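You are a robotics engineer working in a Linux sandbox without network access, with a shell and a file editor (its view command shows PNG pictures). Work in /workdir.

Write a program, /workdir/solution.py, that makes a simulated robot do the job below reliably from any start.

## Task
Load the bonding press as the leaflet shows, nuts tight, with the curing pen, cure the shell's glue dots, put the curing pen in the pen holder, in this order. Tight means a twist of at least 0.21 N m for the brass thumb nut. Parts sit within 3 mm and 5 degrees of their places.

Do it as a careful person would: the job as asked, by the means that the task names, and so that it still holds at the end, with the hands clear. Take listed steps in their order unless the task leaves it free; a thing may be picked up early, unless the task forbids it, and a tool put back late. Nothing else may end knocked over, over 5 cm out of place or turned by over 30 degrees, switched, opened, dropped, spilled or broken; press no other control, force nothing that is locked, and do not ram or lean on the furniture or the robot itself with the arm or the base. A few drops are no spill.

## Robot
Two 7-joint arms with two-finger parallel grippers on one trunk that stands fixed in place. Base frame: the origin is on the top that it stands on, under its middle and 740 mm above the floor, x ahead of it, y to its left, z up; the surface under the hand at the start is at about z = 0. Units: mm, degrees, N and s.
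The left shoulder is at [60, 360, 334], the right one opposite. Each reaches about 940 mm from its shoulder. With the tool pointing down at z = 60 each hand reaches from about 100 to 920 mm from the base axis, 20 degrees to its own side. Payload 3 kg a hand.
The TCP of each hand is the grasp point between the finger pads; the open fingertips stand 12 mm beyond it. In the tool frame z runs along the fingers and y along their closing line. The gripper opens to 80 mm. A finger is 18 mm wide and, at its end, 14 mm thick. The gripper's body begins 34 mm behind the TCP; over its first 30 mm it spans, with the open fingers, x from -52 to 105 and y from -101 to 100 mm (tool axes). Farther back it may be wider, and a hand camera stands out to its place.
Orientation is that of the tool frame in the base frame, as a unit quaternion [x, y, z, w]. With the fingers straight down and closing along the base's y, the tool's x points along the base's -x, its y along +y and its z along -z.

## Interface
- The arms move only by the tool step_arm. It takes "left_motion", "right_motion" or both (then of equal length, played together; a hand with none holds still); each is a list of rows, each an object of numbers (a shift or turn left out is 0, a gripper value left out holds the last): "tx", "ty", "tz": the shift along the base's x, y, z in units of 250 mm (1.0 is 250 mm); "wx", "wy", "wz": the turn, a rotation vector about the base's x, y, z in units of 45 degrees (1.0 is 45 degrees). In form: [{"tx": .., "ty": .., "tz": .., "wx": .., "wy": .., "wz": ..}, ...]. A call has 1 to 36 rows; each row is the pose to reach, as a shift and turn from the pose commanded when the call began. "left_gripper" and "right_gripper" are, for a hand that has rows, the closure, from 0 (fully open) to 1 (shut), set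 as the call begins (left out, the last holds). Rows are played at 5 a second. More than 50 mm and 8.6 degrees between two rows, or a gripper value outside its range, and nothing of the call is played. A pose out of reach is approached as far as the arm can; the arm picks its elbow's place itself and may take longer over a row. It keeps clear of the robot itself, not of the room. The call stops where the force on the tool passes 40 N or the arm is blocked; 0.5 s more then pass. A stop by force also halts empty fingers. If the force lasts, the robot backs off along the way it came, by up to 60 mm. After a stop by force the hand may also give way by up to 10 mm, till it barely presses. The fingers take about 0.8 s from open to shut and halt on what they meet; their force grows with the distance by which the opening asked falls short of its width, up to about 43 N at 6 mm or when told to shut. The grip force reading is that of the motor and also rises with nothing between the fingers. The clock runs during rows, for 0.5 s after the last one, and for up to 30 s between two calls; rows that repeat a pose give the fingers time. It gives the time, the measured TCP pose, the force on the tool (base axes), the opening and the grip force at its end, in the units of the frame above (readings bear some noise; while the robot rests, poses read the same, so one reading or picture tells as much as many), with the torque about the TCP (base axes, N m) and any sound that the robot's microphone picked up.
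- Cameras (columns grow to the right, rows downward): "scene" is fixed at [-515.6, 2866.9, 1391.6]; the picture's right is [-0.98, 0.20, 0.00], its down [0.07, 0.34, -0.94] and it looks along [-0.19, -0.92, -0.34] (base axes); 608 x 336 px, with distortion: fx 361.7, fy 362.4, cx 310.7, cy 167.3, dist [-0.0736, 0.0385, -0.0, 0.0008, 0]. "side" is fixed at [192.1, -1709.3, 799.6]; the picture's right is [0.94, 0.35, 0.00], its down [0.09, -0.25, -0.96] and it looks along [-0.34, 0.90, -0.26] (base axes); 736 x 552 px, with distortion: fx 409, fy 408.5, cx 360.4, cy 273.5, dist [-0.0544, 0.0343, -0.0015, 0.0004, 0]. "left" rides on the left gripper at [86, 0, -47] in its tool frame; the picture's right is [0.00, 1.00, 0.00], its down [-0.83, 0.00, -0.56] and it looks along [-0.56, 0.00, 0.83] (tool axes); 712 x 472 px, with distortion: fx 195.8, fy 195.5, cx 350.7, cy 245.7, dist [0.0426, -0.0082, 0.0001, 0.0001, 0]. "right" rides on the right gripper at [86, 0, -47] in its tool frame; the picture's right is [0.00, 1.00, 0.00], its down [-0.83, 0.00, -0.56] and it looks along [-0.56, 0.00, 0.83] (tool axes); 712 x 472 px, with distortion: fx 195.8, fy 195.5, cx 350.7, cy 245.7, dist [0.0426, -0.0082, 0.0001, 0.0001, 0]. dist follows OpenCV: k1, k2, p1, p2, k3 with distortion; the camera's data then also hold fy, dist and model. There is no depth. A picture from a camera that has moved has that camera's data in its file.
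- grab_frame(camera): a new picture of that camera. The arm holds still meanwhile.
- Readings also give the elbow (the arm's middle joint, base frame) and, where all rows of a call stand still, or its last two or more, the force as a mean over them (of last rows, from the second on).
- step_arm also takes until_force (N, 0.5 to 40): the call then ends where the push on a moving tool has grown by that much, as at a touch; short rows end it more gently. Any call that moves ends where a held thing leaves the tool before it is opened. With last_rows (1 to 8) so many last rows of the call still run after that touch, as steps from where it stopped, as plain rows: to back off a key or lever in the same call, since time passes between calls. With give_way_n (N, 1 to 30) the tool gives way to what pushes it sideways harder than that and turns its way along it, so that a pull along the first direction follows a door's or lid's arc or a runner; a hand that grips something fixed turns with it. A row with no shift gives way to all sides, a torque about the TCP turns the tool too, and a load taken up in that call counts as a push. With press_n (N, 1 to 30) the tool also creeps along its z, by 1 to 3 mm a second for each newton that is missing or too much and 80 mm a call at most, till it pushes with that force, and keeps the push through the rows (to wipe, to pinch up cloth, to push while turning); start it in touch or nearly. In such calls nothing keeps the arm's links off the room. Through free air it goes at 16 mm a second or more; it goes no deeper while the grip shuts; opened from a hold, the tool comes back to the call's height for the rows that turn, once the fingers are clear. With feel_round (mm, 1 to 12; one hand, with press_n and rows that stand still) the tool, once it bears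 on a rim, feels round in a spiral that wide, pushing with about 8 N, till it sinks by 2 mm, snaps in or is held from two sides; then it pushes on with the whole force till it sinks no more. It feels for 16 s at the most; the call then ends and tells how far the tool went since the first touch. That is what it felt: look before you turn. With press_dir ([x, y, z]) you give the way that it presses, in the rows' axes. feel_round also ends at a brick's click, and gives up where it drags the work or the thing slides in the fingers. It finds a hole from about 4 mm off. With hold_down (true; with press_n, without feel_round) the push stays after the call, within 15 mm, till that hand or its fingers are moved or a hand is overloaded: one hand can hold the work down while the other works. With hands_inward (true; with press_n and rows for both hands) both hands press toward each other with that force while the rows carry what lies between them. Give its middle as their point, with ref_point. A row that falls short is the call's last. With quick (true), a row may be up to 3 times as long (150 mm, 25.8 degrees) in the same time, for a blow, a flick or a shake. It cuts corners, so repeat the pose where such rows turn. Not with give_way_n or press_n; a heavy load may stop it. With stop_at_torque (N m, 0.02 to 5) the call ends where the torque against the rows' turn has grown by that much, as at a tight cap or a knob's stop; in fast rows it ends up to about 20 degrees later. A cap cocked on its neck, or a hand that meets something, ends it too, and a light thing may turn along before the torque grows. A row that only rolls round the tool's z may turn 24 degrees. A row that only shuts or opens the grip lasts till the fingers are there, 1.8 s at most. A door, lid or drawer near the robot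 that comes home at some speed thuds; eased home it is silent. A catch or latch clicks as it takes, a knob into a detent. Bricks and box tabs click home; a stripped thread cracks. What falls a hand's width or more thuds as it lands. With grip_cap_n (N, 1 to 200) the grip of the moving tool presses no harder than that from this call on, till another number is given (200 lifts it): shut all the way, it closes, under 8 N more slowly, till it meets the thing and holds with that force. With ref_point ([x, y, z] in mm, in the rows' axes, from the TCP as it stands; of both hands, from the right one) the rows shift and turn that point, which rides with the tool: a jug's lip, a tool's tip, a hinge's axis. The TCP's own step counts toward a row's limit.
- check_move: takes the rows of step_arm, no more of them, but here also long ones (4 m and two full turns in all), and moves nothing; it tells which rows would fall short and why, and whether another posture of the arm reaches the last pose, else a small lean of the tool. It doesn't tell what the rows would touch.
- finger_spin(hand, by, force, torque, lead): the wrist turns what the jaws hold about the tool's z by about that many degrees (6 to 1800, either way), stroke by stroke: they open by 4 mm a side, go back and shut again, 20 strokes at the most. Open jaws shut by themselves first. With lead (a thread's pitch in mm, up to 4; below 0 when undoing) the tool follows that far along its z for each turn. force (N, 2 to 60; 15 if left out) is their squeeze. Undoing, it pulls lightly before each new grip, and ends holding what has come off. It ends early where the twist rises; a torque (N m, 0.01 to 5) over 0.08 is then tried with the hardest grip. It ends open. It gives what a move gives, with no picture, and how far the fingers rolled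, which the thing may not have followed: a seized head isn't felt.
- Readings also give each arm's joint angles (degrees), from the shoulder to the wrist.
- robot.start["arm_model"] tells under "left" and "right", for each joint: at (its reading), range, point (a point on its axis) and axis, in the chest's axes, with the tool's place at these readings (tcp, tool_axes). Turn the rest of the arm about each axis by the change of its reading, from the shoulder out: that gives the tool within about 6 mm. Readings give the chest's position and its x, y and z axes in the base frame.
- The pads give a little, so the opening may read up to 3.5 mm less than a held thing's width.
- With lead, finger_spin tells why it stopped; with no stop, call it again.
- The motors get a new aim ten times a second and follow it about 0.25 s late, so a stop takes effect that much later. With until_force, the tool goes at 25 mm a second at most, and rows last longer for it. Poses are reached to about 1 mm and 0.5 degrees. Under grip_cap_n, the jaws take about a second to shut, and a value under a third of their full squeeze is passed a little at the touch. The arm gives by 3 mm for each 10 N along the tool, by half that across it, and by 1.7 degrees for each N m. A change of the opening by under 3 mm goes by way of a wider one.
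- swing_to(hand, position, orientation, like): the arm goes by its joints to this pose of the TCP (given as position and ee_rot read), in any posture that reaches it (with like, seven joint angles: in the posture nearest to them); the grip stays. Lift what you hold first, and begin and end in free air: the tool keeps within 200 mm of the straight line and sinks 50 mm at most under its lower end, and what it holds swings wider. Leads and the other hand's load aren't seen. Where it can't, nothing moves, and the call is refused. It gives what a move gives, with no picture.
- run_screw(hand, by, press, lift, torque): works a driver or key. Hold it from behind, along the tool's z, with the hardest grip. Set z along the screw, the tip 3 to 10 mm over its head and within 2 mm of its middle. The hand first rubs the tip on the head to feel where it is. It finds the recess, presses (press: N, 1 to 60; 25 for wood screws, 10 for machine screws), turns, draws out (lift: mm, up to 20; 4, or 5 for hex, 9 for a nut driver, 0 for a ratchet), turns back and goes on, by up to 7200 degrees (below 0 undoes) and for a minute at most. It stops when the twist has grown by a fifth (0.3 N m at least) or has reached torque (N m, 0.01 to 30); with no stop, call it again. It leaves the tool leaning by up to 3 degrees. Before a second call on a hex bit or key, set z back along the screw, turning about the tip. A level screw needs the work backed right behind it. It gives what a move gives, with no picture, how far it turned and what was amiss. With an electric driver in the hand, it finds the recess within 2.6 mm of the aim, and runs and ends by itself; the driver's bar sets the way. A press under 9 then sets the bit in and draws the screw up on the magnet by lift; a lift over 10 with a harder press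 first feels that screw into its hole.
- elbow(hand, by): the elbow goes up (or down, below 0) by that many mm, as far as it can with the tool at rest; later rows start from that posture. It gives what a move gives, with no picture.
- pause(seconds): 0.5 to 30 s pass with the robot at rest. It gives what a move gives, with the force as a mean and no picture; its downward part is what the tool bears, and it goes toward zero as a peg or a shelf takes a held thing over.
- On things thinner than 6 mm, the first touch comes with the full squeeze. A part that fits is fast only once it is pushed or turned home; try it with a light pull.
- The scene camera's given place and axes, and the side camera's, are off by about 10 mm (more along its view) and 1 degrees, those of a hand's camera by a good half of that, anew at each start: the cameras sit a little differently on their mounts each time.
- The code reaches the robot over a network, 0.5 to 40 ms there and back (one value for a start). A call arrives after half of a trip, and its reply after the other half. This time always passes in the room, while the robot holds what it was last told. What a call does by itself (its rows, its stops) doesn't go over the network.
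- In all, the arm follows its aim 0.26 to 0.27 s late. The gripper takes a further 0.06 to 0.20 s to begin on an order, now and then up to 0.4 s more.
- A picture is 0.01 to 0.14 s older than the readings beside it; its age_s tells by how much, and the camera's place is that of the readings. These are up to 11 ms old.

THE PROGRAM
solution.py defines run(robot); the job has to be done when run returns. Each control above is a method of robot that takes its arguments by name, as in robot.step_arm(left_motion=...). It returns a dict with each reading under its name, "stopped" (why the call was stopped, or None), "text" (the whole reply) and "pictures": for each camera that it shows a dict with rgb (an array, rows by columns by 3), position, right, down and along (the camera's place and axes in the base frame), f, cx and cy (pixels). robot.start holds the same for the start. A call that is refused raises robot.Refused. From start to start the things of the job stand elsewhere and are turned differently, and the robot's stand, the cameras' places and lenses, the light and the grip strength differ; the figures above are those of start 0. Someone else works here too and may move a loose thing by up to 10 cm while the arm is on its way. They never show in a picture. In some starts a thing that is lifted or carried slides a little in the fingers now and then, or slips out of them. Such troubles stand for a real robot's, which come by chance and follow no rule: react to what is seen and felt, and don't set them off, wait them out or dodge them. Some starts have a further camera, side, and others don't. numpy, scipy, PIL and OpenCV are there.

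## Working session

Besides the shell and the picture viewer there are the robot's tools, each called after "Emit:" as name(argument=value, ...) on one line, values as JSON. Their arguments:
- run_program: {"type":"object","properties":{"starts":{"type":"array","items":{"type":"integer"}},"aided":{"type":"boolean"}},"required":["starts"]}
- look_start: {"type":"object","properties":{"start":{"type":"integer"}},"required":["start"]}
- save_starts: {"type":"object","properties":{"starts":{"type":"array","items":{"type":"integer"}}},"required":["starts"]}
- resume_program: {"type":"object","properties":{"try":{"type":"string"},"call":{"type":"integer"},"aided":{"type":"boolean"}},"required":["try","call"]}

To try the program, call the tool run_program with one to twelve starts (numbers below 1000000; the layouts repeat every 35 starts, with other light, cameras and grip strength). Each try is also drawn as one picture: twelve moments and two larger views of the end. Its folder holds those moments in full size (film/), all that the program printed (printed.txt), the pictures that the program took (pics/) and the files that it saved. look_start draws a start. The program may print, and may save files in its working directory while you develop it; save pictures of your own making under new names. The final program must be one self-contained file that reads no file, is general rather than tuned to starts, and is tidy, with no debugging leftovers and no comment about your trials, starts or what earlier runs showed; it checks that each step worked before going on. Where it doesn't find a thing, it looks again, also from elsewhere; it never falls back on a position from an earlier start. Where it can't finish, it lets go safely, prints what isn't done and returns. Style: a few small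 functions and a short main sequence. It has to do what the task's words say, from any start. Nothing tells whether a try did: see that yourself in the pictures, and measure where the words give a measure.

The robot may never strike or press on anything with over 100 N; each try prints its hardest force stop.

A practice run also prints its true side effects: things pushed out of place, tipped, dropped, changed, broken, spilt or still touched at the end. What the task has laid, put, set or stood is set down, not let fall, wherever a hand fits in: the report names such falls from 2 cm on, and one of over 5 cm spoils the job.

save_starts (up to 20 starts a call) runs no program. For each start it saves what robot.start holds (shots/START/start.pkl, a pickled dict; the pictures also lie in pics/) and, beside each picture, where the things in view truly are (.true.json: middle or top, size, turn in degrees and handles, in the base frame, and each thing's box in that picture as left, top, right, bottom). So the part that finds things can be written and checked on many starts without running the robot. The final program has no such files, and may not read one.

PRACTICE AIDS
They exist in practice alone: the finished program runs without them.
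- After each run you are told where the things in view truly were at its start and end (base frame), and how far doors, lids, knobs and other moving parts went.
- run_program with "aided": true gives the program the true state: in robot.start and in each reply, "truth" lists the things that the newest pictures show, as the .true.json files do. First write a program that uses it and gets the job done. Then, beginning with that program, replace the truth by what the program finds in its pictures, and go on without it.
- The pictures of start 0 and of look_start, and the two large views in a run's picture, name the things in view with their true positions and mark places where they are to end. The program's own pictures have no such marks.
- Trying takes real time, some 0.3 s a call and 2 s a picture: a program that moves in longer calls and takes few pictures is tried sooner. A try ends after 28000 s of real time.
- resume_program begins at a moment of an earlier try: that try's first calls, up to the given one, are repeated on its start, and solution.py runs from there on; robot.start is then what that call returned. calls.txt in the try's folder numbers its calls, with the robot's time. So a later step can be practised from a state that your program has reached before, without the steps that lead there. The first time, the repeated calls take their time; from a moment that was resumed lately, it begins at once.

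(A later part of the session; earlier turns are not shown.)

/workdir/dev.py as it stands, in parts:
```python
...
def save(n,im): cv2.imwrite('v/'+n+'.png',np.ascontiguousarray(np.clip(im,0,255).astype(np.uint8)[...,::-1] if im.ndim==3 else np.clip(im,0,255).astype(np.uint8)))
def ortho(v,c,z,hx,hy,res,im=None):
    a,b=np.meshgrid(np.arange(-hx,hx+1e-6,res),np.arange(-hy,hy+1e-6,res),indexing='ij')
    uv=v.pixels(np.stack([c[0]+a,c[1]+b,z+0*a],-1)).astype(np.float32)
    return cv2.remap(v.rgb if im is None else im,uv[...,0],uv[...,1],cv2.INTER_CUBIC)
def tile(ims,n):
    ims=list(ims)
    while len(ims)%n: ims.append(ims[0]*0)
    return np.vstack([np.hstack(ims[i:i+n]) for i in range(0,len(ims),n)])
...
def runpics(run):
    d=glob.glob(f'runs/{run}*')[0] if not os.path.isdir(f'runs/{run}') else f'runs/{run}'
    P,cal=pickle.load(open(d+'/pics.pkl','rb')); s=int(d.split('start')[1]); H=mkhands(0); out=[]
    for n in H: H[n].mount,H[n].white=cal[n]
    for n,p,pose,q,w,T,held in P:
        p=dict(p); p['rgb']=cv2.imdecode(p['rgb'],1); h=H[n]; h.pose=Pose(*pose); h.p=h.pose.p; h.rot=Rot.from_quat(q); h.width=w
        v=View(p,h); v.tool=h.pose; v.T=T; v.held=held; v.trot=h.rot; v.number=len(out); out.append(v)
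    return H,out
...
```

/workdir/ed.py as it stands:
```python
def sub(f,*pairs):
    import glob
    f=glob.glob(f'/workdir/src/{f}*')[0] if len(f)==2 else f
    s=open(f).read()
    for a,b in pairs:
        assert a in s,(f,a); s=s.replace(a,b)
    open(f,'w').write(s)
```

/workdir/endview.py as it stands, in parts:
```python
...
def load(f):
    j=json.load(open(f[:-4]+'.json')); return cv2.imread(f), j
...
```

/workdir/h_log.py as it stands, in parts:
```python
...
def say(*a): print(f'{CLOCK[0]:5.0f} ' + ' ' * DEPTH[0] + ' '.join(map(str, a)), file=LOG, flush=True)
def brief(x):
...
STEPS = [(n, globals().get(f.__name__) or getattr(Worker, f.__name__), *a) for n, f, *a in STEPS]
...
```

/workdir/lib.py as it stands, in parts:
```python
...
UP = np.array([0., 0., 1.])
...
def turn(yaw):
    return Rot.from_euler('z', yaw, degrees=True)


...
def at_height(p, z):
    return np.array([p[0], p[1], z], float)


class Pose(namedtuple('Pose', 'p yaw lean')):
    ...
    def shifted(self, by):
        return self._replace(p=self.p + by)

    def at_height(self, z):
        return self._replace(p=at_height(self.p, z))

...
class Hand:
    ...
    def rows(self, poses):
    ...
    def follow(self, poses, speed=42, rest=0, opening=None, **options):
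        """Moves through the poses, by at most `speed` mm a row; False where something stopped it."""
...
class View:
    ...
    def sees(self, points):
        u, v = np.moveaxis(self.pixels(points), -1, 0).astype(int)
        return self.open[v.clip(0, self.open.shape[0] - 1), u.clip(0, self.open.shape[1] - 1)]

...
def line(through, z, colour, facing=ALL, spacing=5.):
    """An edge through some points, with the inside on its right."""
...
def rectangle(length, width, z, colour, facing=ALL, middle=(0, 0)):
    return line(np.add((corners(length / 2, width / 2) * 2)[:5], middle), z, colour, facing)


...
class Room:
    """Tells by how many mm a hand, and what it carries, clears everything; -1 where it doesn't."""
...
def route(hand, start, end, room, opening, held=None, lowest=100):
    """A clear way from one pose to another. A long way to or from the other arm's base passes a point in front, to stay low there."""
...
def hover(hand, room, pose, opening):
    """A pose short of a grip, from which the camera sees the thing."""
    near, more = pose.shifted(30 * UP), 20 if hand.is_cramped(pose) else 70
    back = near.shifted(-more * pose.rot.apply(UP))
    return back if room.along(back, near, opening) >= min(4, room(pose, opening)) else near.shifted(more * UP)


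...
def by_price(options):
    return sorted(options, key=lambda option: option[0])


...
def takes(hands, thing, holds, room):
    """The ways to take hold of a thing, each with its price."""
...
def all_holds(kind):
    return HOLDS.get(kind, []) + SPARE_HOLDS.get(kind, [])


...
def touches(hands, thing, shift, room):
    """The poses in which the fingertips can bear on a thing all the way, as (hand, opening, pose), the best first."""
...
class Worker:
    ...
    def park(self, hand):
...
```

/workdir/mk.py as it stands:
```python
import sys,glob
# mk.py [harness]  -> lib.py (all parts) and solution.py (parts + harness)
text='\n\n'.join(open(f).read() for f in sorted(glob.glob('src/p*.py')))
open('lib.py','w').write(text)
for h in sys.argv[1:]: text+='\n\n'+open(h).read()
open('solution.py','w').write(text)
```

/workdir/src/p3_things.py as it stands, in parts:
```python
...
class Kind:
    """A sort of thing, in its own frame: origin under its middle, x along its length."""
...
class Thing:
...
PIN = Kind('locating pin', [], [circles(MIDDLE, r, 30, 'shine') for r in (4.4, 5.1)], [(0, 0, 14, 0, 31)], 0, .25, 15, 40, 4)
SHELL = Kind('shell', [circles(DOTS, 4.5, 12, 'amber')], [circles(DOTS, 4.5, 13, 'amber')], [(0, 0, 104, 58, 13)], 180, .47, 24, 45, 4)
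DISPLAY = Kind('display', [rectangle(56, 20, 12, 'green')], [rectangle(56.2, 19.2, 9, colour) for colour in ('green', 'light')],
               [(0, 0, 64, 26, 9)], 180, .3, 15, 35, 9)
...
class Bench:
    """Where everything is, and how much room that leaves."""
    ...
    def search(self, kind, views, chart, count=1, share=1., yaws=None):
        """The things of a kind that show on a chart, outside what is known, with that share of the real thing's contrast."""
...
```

```bash
cd /workdir; cat dev.py | head -80; sed -n 80,120p h_log.py; awk '$2>564 && $2<600' runs/060_start159/calls.txt | awk '{print $2,$4}' | uniq -c | head -50
```

```text
import pickle,glob,time,sys,os
from lib import *
np.set_printoptions(precision=2,suppress=True,linewidth=160)
def mkhands(s=0):
    class Rb: pass
    rb=Rb(); rb.start=pickle.load(open(f'shots/{s%35}/start.pkl','rb'))
    return {n:Hand(rb,n) for n in ('left','right')}
def load(s,run='01[67]'):
    log,truth=pickle.load(open(glob.glob(f'runs/{run}_start{s}/log.pkl')[0],'rb')); H=mkhands(s); out=[]
    for tag,n,p,pose,w in log:
        p=dict(p); p['rgb']=cv2.imdecode(p['rgb'],1); H[n].pose=Pose(*pose); H[n].width=w; H[n].p=H[n].pose.p
        H[n].rot=Rot.from_matrix(np.array([p['right'],p['down'],p['along']]).T@np.array([[0,1,0],[-.8277,0,-.5611],[-.5611,0,.8277]]))
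        v=View(p,H[n]); v.tool=H[n].pose; v.tag=tag; out.append(v)
    return H,out,truth
def save(n,im): cv2.imwrite('v/'+n+'.png',np.ascontiguousarray(np.clip(im,0,255).astype(np.uint8)[...,::-1] if im.ndim==3 else np.clip(im,0,255).astype(np.uint8)))
def ortho(v,c,z,hx,hy,res,im=None):
    a,b=np.meshgrid(np.arange(-hx,hx+1e-6,res),np.arange(-hy,hy+1e-6,res),indexing='ij')
    uv=v.pixels(np.stack([c[0]+a,c[1]+b,z+0*a],-1)).astype(np.float32)
    return cv2.remap(v.rgb if im is None else im,uv[...,0],uv[...,1],cv2.INTER_CUBIC)
def tile(ims,n):
    ims=list(ims)
    while len(ims)%n: ims.append(ims[0]*0)
    return np.vstack([np.hstack(ims[i:i+n]) for i in range(0,len(ims),n)])
STARTS=[0,1,2,3,4,5,6,7,8,9,10,11,12,13,33]

def loadc(s):
    H,V,T=load(s); q,y,c=pickle.load(open('cal.pkl','rb'))[s]
    for n in H: H[n].mount,H[n].white=c[n]
    return H,V,T,(q,y)
def tof(T,v): 
    ts=[t for t in T if t['name']==v.tag]; return min(ts,key=lambda t:gap(t['centre'],v.tool.p))
STARTS.remove(12)

def runpics(run):
    d=glob.glob(f'runs/{run}*')[0] if not os.path.isdir(f'runs/{run}') else f'runs/{run}'
    P,cal=pickle.load(open(d+'/pics.pkl','rb')); s=int(d.split('start')[1]); H=mkhands(0); out=[]
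    for n in H: H[n].mount,H[n].white=cal[n]
    for n,p,pose,q,w,T,held in P:
        p=dict(p); p['rgb']=cv2.imdecode(p['rgb'],1); h=H[n]; h.pose=Pose(*pose); h.p=h.pose.p; h.rot=Rot.from_quat(q); h.width=w
        v=View(p,h); v.tool=h.pose; v.T=T; v.held=held; v.trot=h.rot; v.number=len(out); out.append(v)
    return H,out
def zoom(v,p,half=40,k=4):
    u=v.pixels(np.array(p,float)).round().astype(int)
    im=cv2.copyMakeBorder(v.rgb,half,half,half,half,cv2.BORDER_CONSTANT); u=np.clip(u,0,[v.rgb.shape[1]-1,v.rgb.shape[0]-1])
    return cv2.resize(im[u[1]:u[1]+2*half,u[0]:u[0]+2*half],None,fx=k,fy=k,interpolation=cv2.INTER_CUBIC)

KINDS={k.name:k for k in (PIN,SHELL,DISPLAY,GLASS,PLATE,NUT,PEN)}
TN = {'locating pin': 'locating pin', 'shell': 'grey cover shell', 'display': 'green display', 'glass': 'cover glass',
      'pressure plate': 'black pressure plate', 'thumb nut': 'brass thumb nut', 'curing pen': 'curing pen'}
def true_near(v,kind,p):
    ts=[t for t in v.T if t['name']==TN[kind.name]]
    return min(ts,key=lambda t:np.linalg.norm(np.array(t['centre'])-p)) if ts else None

ALLK={k.name:k for k in vars(sys.modules['lib']).values() if isinstance(k,Kind)}
def loadstate(run):
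    S=pickle.load(open(f'states/{run}.pkl','rb'))
    class Rb: pass
    rb=Rb(); rb.start=S['start']; w=Worker(rb); mk=lambda f:Thing(ALLK[f[0]],f[1],Rot.from_quat(f[2]),f[3],placed=f[4])
    b=w.bench=Bench(mk(S['fixed'][0]),w.hands); b.fixed=[mk(f) for f in S['fixed']]; b.things=[mk(f) for f in S['things']]; b.low=np.float32(cv2.imdecode(S['low'],0)); b.pen_home=mk(S['pen'])
    for h in w.hands:
        h.pose=h.unpolar(60*h.side,560,380,45*h.side,0); h.p=h.pose.p; h.rot=h.pose.rot; h.parked=True
    return w
def plan_view(b,c=None,half=(330,560),k=1.5):
    c=b.press.p if c is None else c
    ch=Chart((c[0],c[1],0),half,2/k); h=b.heights()[b.cells(ch.points(0))]
    im=cv2.applyColorMap(np.uint8(np.sqrt(np.minimum(h,200)/200)*255),cv2.COLORMAP_JET)[...,::-1].copy(); im[h==0]=230
    return im[::-1,::-1]
def W(w, robot): _W(w, robot); globals()['WORKER'] = w
Worker.__init__ = W
_run = run
def run(robot):
    AIDED[0] = 'truth' in robot.start
    import cProfile, pstats
    prof = cProfile.Profile()
    try: prof.runcall(_run, robot)
    except Exception: say(traceback.format_exc()); print(traceback.format_exc()[-600:])
    if AIDED[0] and 'probe' in globals():
        try: probe(WORKER)
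        except Exception: say(traceback.format_exc())
    pstats.Stats(prof, stream=open('prof.txt', 'w')).sort_stats('cumtime').print_stats(45)
    say('END', round(time.time() - T0))
    pickle.dump((PICS, {h.name: (h.mount, h.white) for h in WORKER.hands}), open('pics.pkl', 'wb'))
      1 564.9 step_arm
      2 567.2 check_move
      6 567.3 check_move
      2 567.6 check_move
      1 578.5 check_move
      2 582.3 check_move
      1 584.5 step_arm
      1 584.5 grab_frame
      1 585.8 step_arm
      1 586.8 step_arm
      1 587.7 step_arm
      1 588.6 step_arm
      1 589.5 step_arm
      1 590.4 step_arm
      1 591.2 step_arm
      1 592.3 step_arm
      1 593.1 step_arm
      1 596.3 step_arm
      1 597.4 step_arm
     10 597.5 check_move
      1 597.6 check_move
```

```bash
cd /workdir; sed -n '/load display/,/load glass/p' runs/059_start144/log.txt | grep -vE "search|-> \[\]|dark_patches" | cut -c1-200 | head -20;  grep -n "ARM_BASE\|^TRUNK\|^HAND\|^FINGER\|def hand_points" -A1 src/p3_things.py | head -30; sed -n 1,27p src/p4_plan.py; ls states | tr '\n' ' '; cat t_touch.py | head -40
```

```text
  287 load display
  287  choose <display [  9.2 240.3   0. ] y61.7 s0.64 m0.77> [<display [175.2  49.7  67. ] y90.0>] [ ]
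  287  bring_out <display [  9.2 240.3   0. ] y61.7 s0.64 m0.77>
  287   move_aside <display [  9.2 240.3   0. ] y61.7 s0.64 m0.77> display [     ]
  287    choose <display [  9.2 240.3   0. ] y61.7 s0.64 m0.77> [<display [ 410.  -490.3    0. ] y30.0>] [     ]
  287     -> [r w56 (0.7,224.5,16.0 y82 l-20)->(349.0,144.1,16.0 y120 l-20)] 
  287    take [r w56 (0.7,224.5,16.0 y82 l-20)->(349.0,144.1,16.0 y120 l-20)]
  293     recheck <display [  9.2 240.3   0. ] y61.7 s0.64 m0.77> #42
  293      ->  <display [  8.2 240.7   0. ] y61.2 s0.64 m0.77>
  303     ->  width 24.7 force 43.0
  305    STOP r (-1.1,221.5,199.6 y81 l-20) F [0.4, 0.1, -0.4]  right hand out of reach, approached as far as the arm can: row 4 (row 4: the arm would meet the other arm; short by 6.0 mm and 0.0 degre
  310    lower right <display [340.  159.7   0. ] y120.0>
  310     check_hold right
  310      ->  #43 w25.3 held [-11.4   0.   21. ] centre [340.9 164.6  39. ] 
  316     STOP r (348.7,142.8,22.8 y120 l-20) F [0.3, 0.0, 0.6] 2 :  
  316     -> True (348.7,142.8,22.8 y120 l-20) F[0.3, 0.0, 0.6]
  320    -> True 
  320   -> True 
  320  choose <display [340.  159.7   0. ] y120.0> [<display [175.2  49.7  67. ] y90.0>] [ ]
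  320   -> [r w44 (340.0,159.7,16.0 y120 l0)->(175.2,49.7,83.0 y90 l-0)] 
143:ARM_BASE = Kind('arm base', [], [], [(0, 0, 140, 0, 430), (0, 0, 168, 0, 2), (-60, 0, 186, 196, 25), (-70, 0, 170, 140, 140)])
144:TRUNK = Kind('trunk', [], [], [(0, 0, 104, 0, 330), (0, 0, 124, 0, 2), (-96, 0, 110, 0, 900)])
145-WALL = Kind('wall', [], [], [(470, 0, 100, 1900, 45), (560, 0, 140, 1900, 900)])  # from the press
--
205:        self.fixed += [Thing(ARM_BASE, at_height(hand.base, 0), turn(0)) for hand in hands]
206-        self.things = []
# ---------------------------------------------------------------- finding room for the hand

def block_points(low, high, spacing=6.):
    """Points all over the surface of a block."""
    points = np.array(list(product(*(np.linspace(a, b, int((b - a) / spacing) + 2) for a, b in zip(low, high)))))
    return points[(np.isclose(points, low) | np.isclose(points, high)).any(1)]


@lru_cache
def hand_points(opening):
    """The hand's surface in the tool frame, and how much of a margin each point keeps from what is below it."""
    half = opening / 2
    fingers = [((-9.5, half, -8), (9.5, half + 13.5, 12)), ((-13, half + 6, -24), (13, half + 20, -8)),
               ((-13, half + 12, -35), (13, half + 27, -24))]
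    blocks = [block_points(*block, 4.) * [1, side, 1] for block in fingers for side in (1, -1)]
    blocks += [block_points(*block) for block in (((-22, -101, -60), (22, 101, -35)), ((-31, -102, -115), (31, 102, -60)),
                                                  ((-53, -19, -90), (-28, 19, -44)), ((70, -19, -80), (110, 19, -36)),
                                                  ((30, -8, -95), (70, 8, -60)))]
    points = np.concatenate(blocks + [block_points((-50, -50, -300), (50, 92, -110), 14.)])
    return points, np.clip(-points[:, 2] / 35, 0, 1)


@lru_cache
def thing_points(kind):
    return np.concatenate([block_points((x - length / 2, y - (width or length) / 2, 0), (x + length / 2, y + (width or length) / 2, height))
                           for x, y, length, width, height in kind.solids])

0.pkl 1.pkl 10.pkl 11.pkl 12.pkl 13.pkl 14.pkl 15.pkl 16.pkl 17.pkl 18.pkl 19.pkl 2.pkl 20.pkl 21.pkl 22.pkl 23.pkl 24.pkl 25.pkl 26.pkl 27.pkl 28.pkl 29.pkl 3.pkl 30.pkl 31.pkl 32.pkl 33.pkl 34.pkl 4.pkl 5.pkl 6.pkl 7.pkl 8.pkl 9.pkl todo.json from t_c import *
def opts(w,thing,room):
    top=9; out=[]
    for (opening,aside),x,lean,swing in product([(0,0),(80,47),(80,-47),(40,27),(40,-27)],(0,25,-25),(0,10,20,30,38,46,55,-10,-20),np.arange(0,360,7.5)):
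        pose=Pose(thing.point([x,0,top]),thing.yaw+swing,lean); pose=pose.shifted(pose.rot.apply([9*np.sign(lean),aside,-12]))
        hs=[h for h in w.hands if has_reach(h,pose)]
        if hs and (m:=room(pose.shifted(2*UP),opening))>=0: out+=[(strain(h,pose,m),h,opening,pose,x,m) for h in hs]
    return by_price(out)
```

```bash
cd /workdir; python -u - <<'E'
from dev import *
H,V=runpics('060_start159')
print(len(V))
p=np.array([0,257,5.])
c=[v for v in V[56:] if v.sees(p)]
c.sort(key=lambda v:np.linalg.norm(v.eye-p))
print([(v.number,v.hand.name) for v in c[:8]])
save('a',tile([V[56].rgb]+[v.rgb for v in (c[0],c[2],c[5])],2))
E
```

```text
78
[(56, 'right'), (76, 'right'), (75, 'right'), (77, 'right'), (74, 'right'), (66, 'left'), (63, 'left'), (72, 'right')]
```

View /workdir/v/a.png

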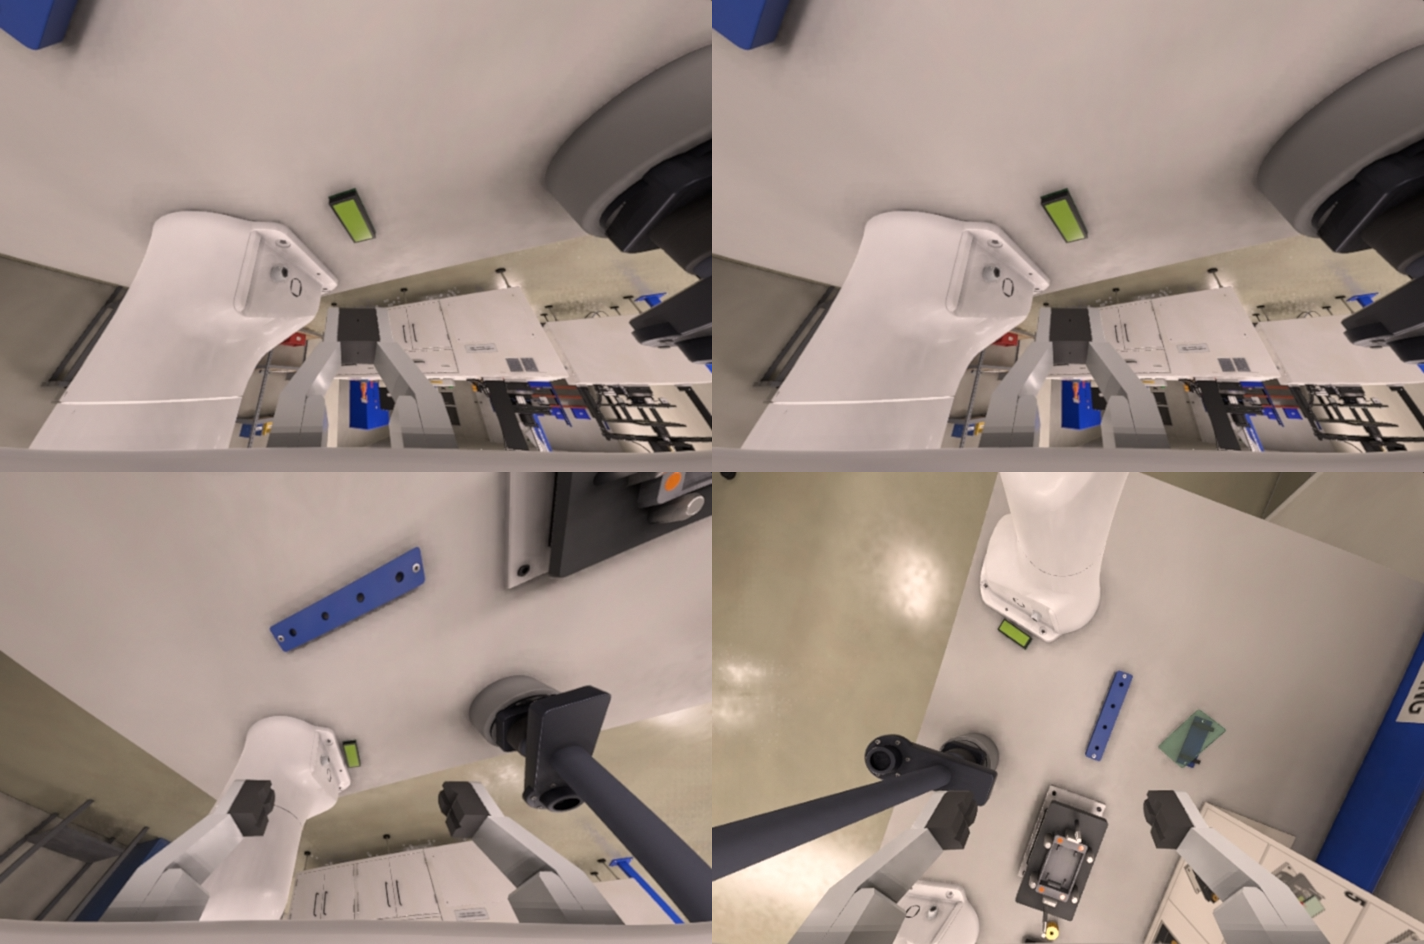

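```bash
cd /workdir; python -u - <<'E'
from dev import *
H,V=runpics('060_start159')
c=np.array([20,330,0.])
ims=[]
for k in (56,75,66,63):
    z=14
    im=ortho(V[k],c,z,150,150,.6).copy()
    def px(x,y): return int((y-c[1]+150)/.6), int((x-c[0]+150)/.6)
    for x in range(-120,170,40): cv2.line(im,px(x,180),px(x,190),(255,0,0),1); cv2.putText(im,str(x),px(x,192),0,.4,(255,0,0))
    for y in range(200,480,40): cv2.line(im,px(-130,y),px(-122,y),(255,0,0),1); cv2.putText(im,str(y),px(-112,y-8),0,.4,(255,0,0))
    cv2.rectangle(im,px(-93,262),px(93,458),(0,0,255),1); cv2.rectangle(im,px(-95,290),px(75,430),(0,160,0),1); cv2.circle(im,px(60,360),int(70/.6),(255,0,255),1)
    ims.append(im); print(k,V[k].eye)
save('a',tile(ims,2))
E
ls h_*.py; cat h_probe*.py | head -60
```

```text
56 [157.68 126.24 135.29]
75 [243.02 150.88 268.88]
66 [133.17 162.57 396.74]
63 [267.83 288.32 392.6 ]
h_brute.py
h_collect.py
h_drop.py
h_dry.py
h_flip.py
h_log.py
h_multi.py
h_p19.py
h_probe.py
h_slip.py
h_t.py

def nut_yaw(h, nut):
    h.look(); ts = [t for t in TRUTH if t['name'] == 'brass thumb nut' and gap(t['centre'], nut.p) < 9]
    return (ts[0]['yaw'], ts[0]['foot_top_z']) if ts else None
def twists(w, nut, Ts, sign=-1, per=3, n=10):
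    g = w.choose(nut, [nut], HOLDS[NUT]); h = g.hand
    pose = g.take.at_height(NUT_SEAT + 15.5)
    w.fly(h, pose.shifted(40 * UP), g.hold.wide); say('PROBE start', h.name, nut_yaw(h, nut))
    w.close_on(h, pose, g.hold)
    for T in Ts:
        h.set_opening(38); h.follow([pose], rest=1); h.settle(pose); h.set_opening(0); h.step([{}] * 2)
        y0 = h.pose.yaw; t0 = h.reply[h.name + '_torque'][2]; c0 = CLOCK[0]
        h.step(h.rows([h.pose._replace(yaw=y0 + sign * per * k) for k in range(1, n + 1)]), stop_at_torque=T)
        say('PROBE T', T * -sign, 'per', per, 'rolled', round(wrap(h.pose.yaw - y0), 1), 'stop' if h.stopped else 'none', 't0', t0, 't1', h.reply[h.name + '_torque'][2], 'grip', h.reply[h.name + '_finger_force'], 'w', h.width, 'dt', round(CLOCK[0] - c0, 1), nut_yaw(h, nut))
    w.let_go(h, 40)
def tighten_nuts(worker):
    start_nuts(worker)
    first, second = worker.bench.placed(NUT)
    for nut in second, first:
        for _ in range(3):
            if nut.p[2] < NUT_SEAT + 1 or turn_nut(worker, nut, (nut.p[2] - NUT_SEAT - .3) / PITCH * 360):
                break
    for nut in first, second:
        turn_nut(worker, nut, 600)
    twists(worker, second, (.1, .1, .15, .15, .2, .2, .25, .25, .3, .3, .35, .4, .5))
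    twists(worker, first, (.1, .1, .15, .15, .2, .2, .25, .25, .3, .3, .35, .4, .5), per=1.5, n=20)
    twists(worker, second, (.25, .3, .35, .4, .5), per=7, n=6)
    twists(worker, second, (.1, .15, .2, .25, .3, .4), sign=1)
    twists(worker, second, (.1, .15, .2, .25, .3, .3, .3, .3))
STEPS = [(n, tighten_nuts if 'tighten' in n else f, *a) for n, f, *a in STEPS]
```

View /workdir/v/a.png

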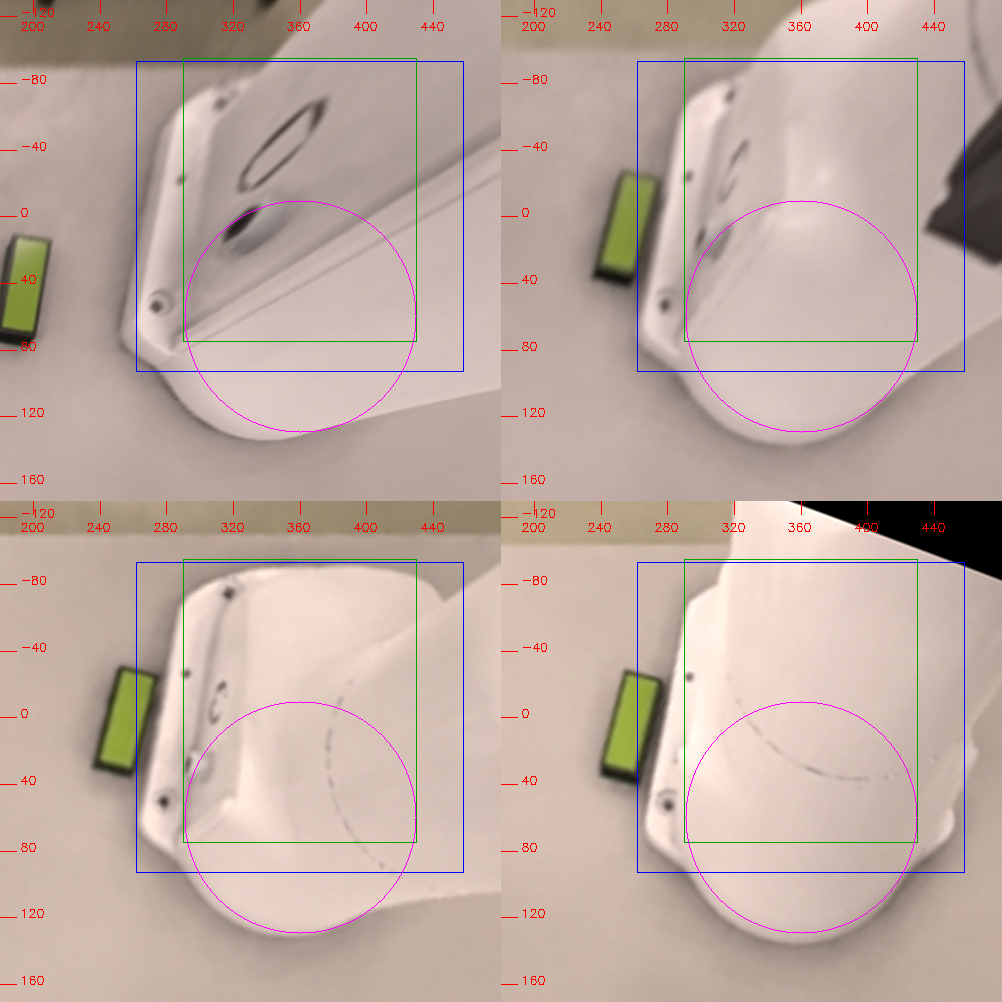

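```bash
cd /workdir; cat h_p19.py; cat t_c.py | head -30
```

```text
def probe(w):
    for h in w.hands: h.follow([h.pose.at_height(380)])
    for h in w.hands: w.park(h)
    K = {k.name: k for k in globals().values() if isinstance(k, Kind)}
    mk = lambda f: Thing(K[f[0]], f[1], Rot.from_quat(f[2]), f[3], placed=f[4])
    S = pickle.load(open('/workdir/states/19.pkl', 'rb'))
    b = w.bench = Bench(mk(S['fixed'][0]), w.hands); b.fixed += [mk(f) for f in S['fixed'][5:]]; b.things = [mk(f) for f in S['things']]
    b.low = np.float32(cv2.imdecode(S['low'], 0)); b.pen_home = mk(S['pen'])
    b.things = [t for t in b.things if t.kind not in (PIN, SHELL)]
    d = [t for t in b.things if t.kind is DISPLAY][0]; d.p = np.array([92.8, 273.2, 0]); d.rot = turn(0); room = Room(b, [d])
    T = list(touches(w.hands, d, np.array([1., -1, 0]), room)); say(len(T), [h.base for h in w.hands])
    out = []
    for hand, opening, pose in [t for t in T if t[0].name == 'left'][:40]:
        there = route(hand, hand.pose, hover(hand, room, pose, opening), room, opening)
        if not there: say(hand.name, opening, brief(pose), 'no route'); continue
        poses = there + [pose.shifted(30 * UP), pose]
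        poses = poses if len(poses) <= 36 else [poses[int(k)] for k in np.linspace(0, len(poses) - 1, 36)]
        try: text = w.robot.check_move(**{hand.name + '_motion': hand.rows(poses)})['text']
        except w.robot.Refused as e: text = 'REFUSED ' + str(e)
        say(hand.name, opening, brief(pose), len(poses), '|', text.replace('\n', ' '))
    for share, (shift, ways) in product((1, .5), slides(b, w.hands, d)[:40]):
        if any(w.way_in(hand, pose, hold.wide, room) for _, hand, hold, pose in ways):
            for hand, opening, pose in islice(touches(w.hands, d, share * shift, room), 200):
                if w.way_in(hand, pose, opening, room, [pose.shifted(share * shift / 2), pose.shifted(share * shift)]):
                    say('OK', share, shift, hand.name, opening, brief(pose)); return
            say('no touch', share, shift)
STEPS[:] = [('probe', probe)]
from dev import *
import re
def show(f,sel,n=8):
    C=pickle.load(open(glob.glob(f)[0],'rb')); k=0
    for name,j,P,x in C:
        if sel(Pose(*P[-1])) and k<n:
            m=re.search(r'\(row (\d+): (.*?);(.*)',x); q=Pose(*P[int(m[1])-1]) if m else None; e=Pose(*P[-1]); k+=1
            print('  ',name[0],e.p.round(),round(wrap(e.yaw)),round(e.lean),*( (f'{m[1]}/{len(P)}',q.p.round(),round(wrap(q.yaw)),round(q.lean),m[2][:45],m[3][28:75]) if m else ['ok']))
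if __name__=='__main__':
    for f in 'runs/036*/checks4.pkl','runs/036*/checks21.pkl','runs/035_start12/checks.pkl':
        print(f); show(f,lambda q:210<q.p[2]<230)
    print(22); show('runs/036*/checks22.pkl',lambda q:80<q.p[2]<86 and gap(q.p,(275,-150))<4)
```

```bash
cd /workdir; python -u - <<'E'
from ed import sub
sub('p3',("""ARM_BASE = Kind('arm base', [], [], [(0, 0, 140, 0, 430), (0, 0, 168, 0, 2), (-60, 0, 186, 196, 25), (-70, 0, 170, 140, 140)])""",
"""ARM_BASE = Kind('arm base', [], [], [(0, 0, 140, 0, 430), (0, 0, 168, 0, 2)]  # its flange and its housing narrow toward the back
                + [(x, 0, 24, width + .42 * x, height) for x in range(15, -150, -20) for width, height in ((194, 22), (148, 140))]))"""))
E
cat > h_p19.py <<'E'
def probe(w):
    for h in w.hands: h.follow([h.pose.at_height(380)])
    for h in w.hands: w.park(h)
    K = {k.name: k for k in globals().values() if isinstance(k, Kind)}
    mk = lambda f: Thing(K[f[0]], f[1], Rot.from_quat(f[2]), f[3], placed=f[4])
    S = pickle.load(open('/workdir/states/19.pkl', 'rb'))
    b = w.bench = Bench(mk(S['fixed'][0]), w.hands); b.fixed += [mk(f) for f in S['fixed'][5:]]; b.things = [mk(f) for f in S['things']]
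    b.low = np.float32(cv2.imdecode(S['low'], 0)); b.pen_home = mk(S['pen'])
    b.things = [t for t in b.things if t.kind not in (PIN, SHELL)]
    d = [t for t in b.things if t.kind is DISPLAY][0]; d.p = np.array([-.5, 257.2, 0]); d.rot = turn(165.8); room = Room(b, [d])
    T = list(touches(w.hands, d, np.array([1., -1, 0]), room)); say(len(T), [h.base for h in w.hands])
    G = [(h, hold.wide, p) for _, h, hold, p in by_price(takes(w.hands, d, all_holds(DISPLAY), room))]
    for hand, opening, pose in G[:20] + T[::max(1, len(T) // 250)]:
        there = route(hand, hand.pose, hover(hand, room, pose, opening), room, opening)
        if not there: say(hand.name, opening, brief(pose), 'no route'); continue
        poses = there + [pose.shifted(30 * UP), pose]
        poses = poses if len(poses) <= 36 else [poses[int(k)] for k in np.linspace(0, len(poses) - 1, 36)]
        try: text = w.robot.check_move(**{hand.name + '_motion': hand.rows(poses)})['text']
        except w.robot.Refused as e: text = 'REFUSED ' + str(e)
        m = re.search(r'row (\d+)', text)
        say(hand.name[0], opening, brief(pose), len(poses), brief(poses[int(m[1]) - 1]) if m else '', '|', re.sub(r'\w+ hand would fall short: ', '', text.replace('\n', ' ')))
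STEPS[:] = [('probe', probe)]
del probe
E
python mk.py h_log.py h_p19.py; sed -n 230,262p src/p3_things.py
```

```text
                 for thing in self.loose(GLASS) + self.loose(PLATE) if kind in (PIN, DISPLAY)]
        return [Chart(p, (110, 110), 2) for p in tops]

    def cells(self, points):
        return tuple(((points[..., k] - axis[0]) / self.grid.cell + .5).clip(0, len(axis) - 1).astype(int)
                     for k, axis in enumerate((self.grid.x, self.grid.y)))

    def on_top(self, p):
        return self.top.x[0] + 60 < p[0] < self.top.x[-1] - 60 and self.top.y[0] + 60 < p[1] < self.top.y[-1] - 60

    def fill(self, heights, points, z):
        cv2.fillConvexPoly(heights, cv2.convexHull(np.int32(np.stack(self.cells(points)[::-1], -1))), float(z))

    def heights(self, without=()):
        """The height of what stands on each cell of the grid."""
        blocks = [thing.point(block_corners(*solid)) for thing in self.fixed + self.things if thing not in without
                  for solid in thing.kind.solids]
        heights = np.zeros_like(self.low)
        for block in sorted(blocks, key=lambda block: block[:, 2].max()):
            self.fill(heights, block, block[:, 2].max())
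        return np.maximum(heights, self.low)

    def unknown_part(self, view, heights, level):
        """The view without what is known to stand above a level."""
        height, width = view.open.shape
        rays = view.rays(np.stack(np.meshgrid(np.arange(1.5, width, 4), np.arange(1.5, height, 4)), -1))
        rays /= -np.minimum(rays[..., 2:], -.05)
        levels = [*np.arange(level + 1.5, 130, 6), *np.arange(130, view.eye[2] - 30, 25)]
        known = np.any([heights[self.cells(view.eye + rays * (view.eye[2] - z))] > z for z in levels], 0)
        return view.without(cv2.dilate(cv2.resize(np.uint8(known), (width, height)), np.ones((5, 5))) > 0)

    def search(self, kind, views, chart, count=1, share=1., yaws=None):
        """The things of a kind that show on a chart, outside what is known, with that share of the real thing's contrast."""
```

Emit:
run_program(starts=[159], aided=true)

```text
start 159: the program crashed; ended at 0 s after 0 calls; force stops 0; side effects: none; picture: runs/061_start159/film.png
truly, at the start (base frame, mm): locating pin middle [552.0, 130.0, 16.0], turned 111.0 degrees; grey cover shell middle [348.0, -130.0, 7.0], turned 102.0 degrees; cover glass middle [386.0, 183.0, 16.0], turned -112.0 degrees; black pressure plate middle [252.0, -413.0, 23.0], turned -92.0 degrees; brass thumb nut middle [271.0, -284.0, 7.0], turned 8.0 degrees; brass thumb nut middle [406.0, -323.0, 7.0], turned 173.0 degrees; curing pen middle [340.0, -470.0, 67.0], turned -90.0 degrees; pen holder top [340.0, -470.0, 6.0], turned -90.0 degrees; leaflet middle [559.0, -137.0, 133.0], turned -91.0 degrees
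truly, at the end (base frame, mm): locating pin middle [552.0, 130.0, 16.0], turned 111.0 degrees; grey cover shell middle [348.0, -130.0, 7.0], turned 102.0 degrees; cover glass middle [386.0, 183.0, 16.0], turned -112.0 degrees; black pressure plate middle [252.0, -413.0, 23.0], turned -92.0 degrees; brass thumb nut middle [271.0, -284.0, 7.0], turned 8.0 degrees; brass thumb nut middle [406.0, -323.0, 7.0], turned 173.0 degrees; curing pen middle [340.0, -470.0, 67.0], turned -90.0 degrees; pen holder top [340.0, -470.0, 6.0], turned -90.0 degrees; leaflet middle [559.0, -137.0, 133.0], turned -91.0 degrees
Traceback (most recent call last):
  File "solution.py", line 692
    + [(x, 0, 24, width + .42 * x, height) for x in range(15, -150, -20) for width, height in ((194, 22), (148, 140))]))
                                                                                                                       ^
SyntaxError: unmatched ')'
```

```bash
cd /workdir; python -u - <<'E'
from ed import sub
sub('p3',("(148, 140))]))","(148, 140))])"))
E
python mk.py h_log.py h_p19.py; python -m py_compile solution.py && echo ok
```

```text
ok
```

Emit:
run_program(starts=[159], aided=true)

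```text
start 159: the program ran to its end; ended at 27 s after 51 calls; force stops 0; side effects: none; picture: runs/062_start159/film.png
truly, at the start (base frame, mm): locating pin middle [552.0, 130.0, 16.0], turned 111.0 degrees; grey cover shell middle [348.0, -130.0, 7.0], turned 102.0 degrees; cover glass middle [386.0, 183.0, 16.0], turned -112.0 degrees; black pressure plate middle [252.0, -413.0, 23.0], turned -92.0 degrees; brass thumb nut middle [271.0, -284.0, 7.0], turned 8.0 degrees; brass thumb nut middle [406.0, -323.0, 7.0], turned 173.0 degrees; curing pen middle [340.0, -470.0, 67.0], turned -90.0 degrees; pen holder top [340.0, -470.0, 6.0], turned -90.0 degrees; leaflet middle [559.0, -137.0, 133.0], turned -91.0 degrees
truly, at the end (base frame, mm): locating pin middle [552.0, 130.0, 16.0], turned 111.0 degrees; grey cover shell middle [348.0, -130.0, 7.0], turned 102.0 degrees; cover glass middle [386.0, 183.0, 16.0], turned -112.0 degrees; black pressure plate middle [252.0, -413.0, 23.0], turned -92.0 degrees; brass thumb nut middle [271.0, -284.0, 7.0], turned 8.0 degrees; brass thumb nut middle [406.0, -323.0, 7.0], turned 173.0 degrees; curing pen middle [340.0, -470.0, 67.0], turned -90.0 degrees; pen holder top [340.0, -470.0, 6.0], turned -90.0 degrees
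```

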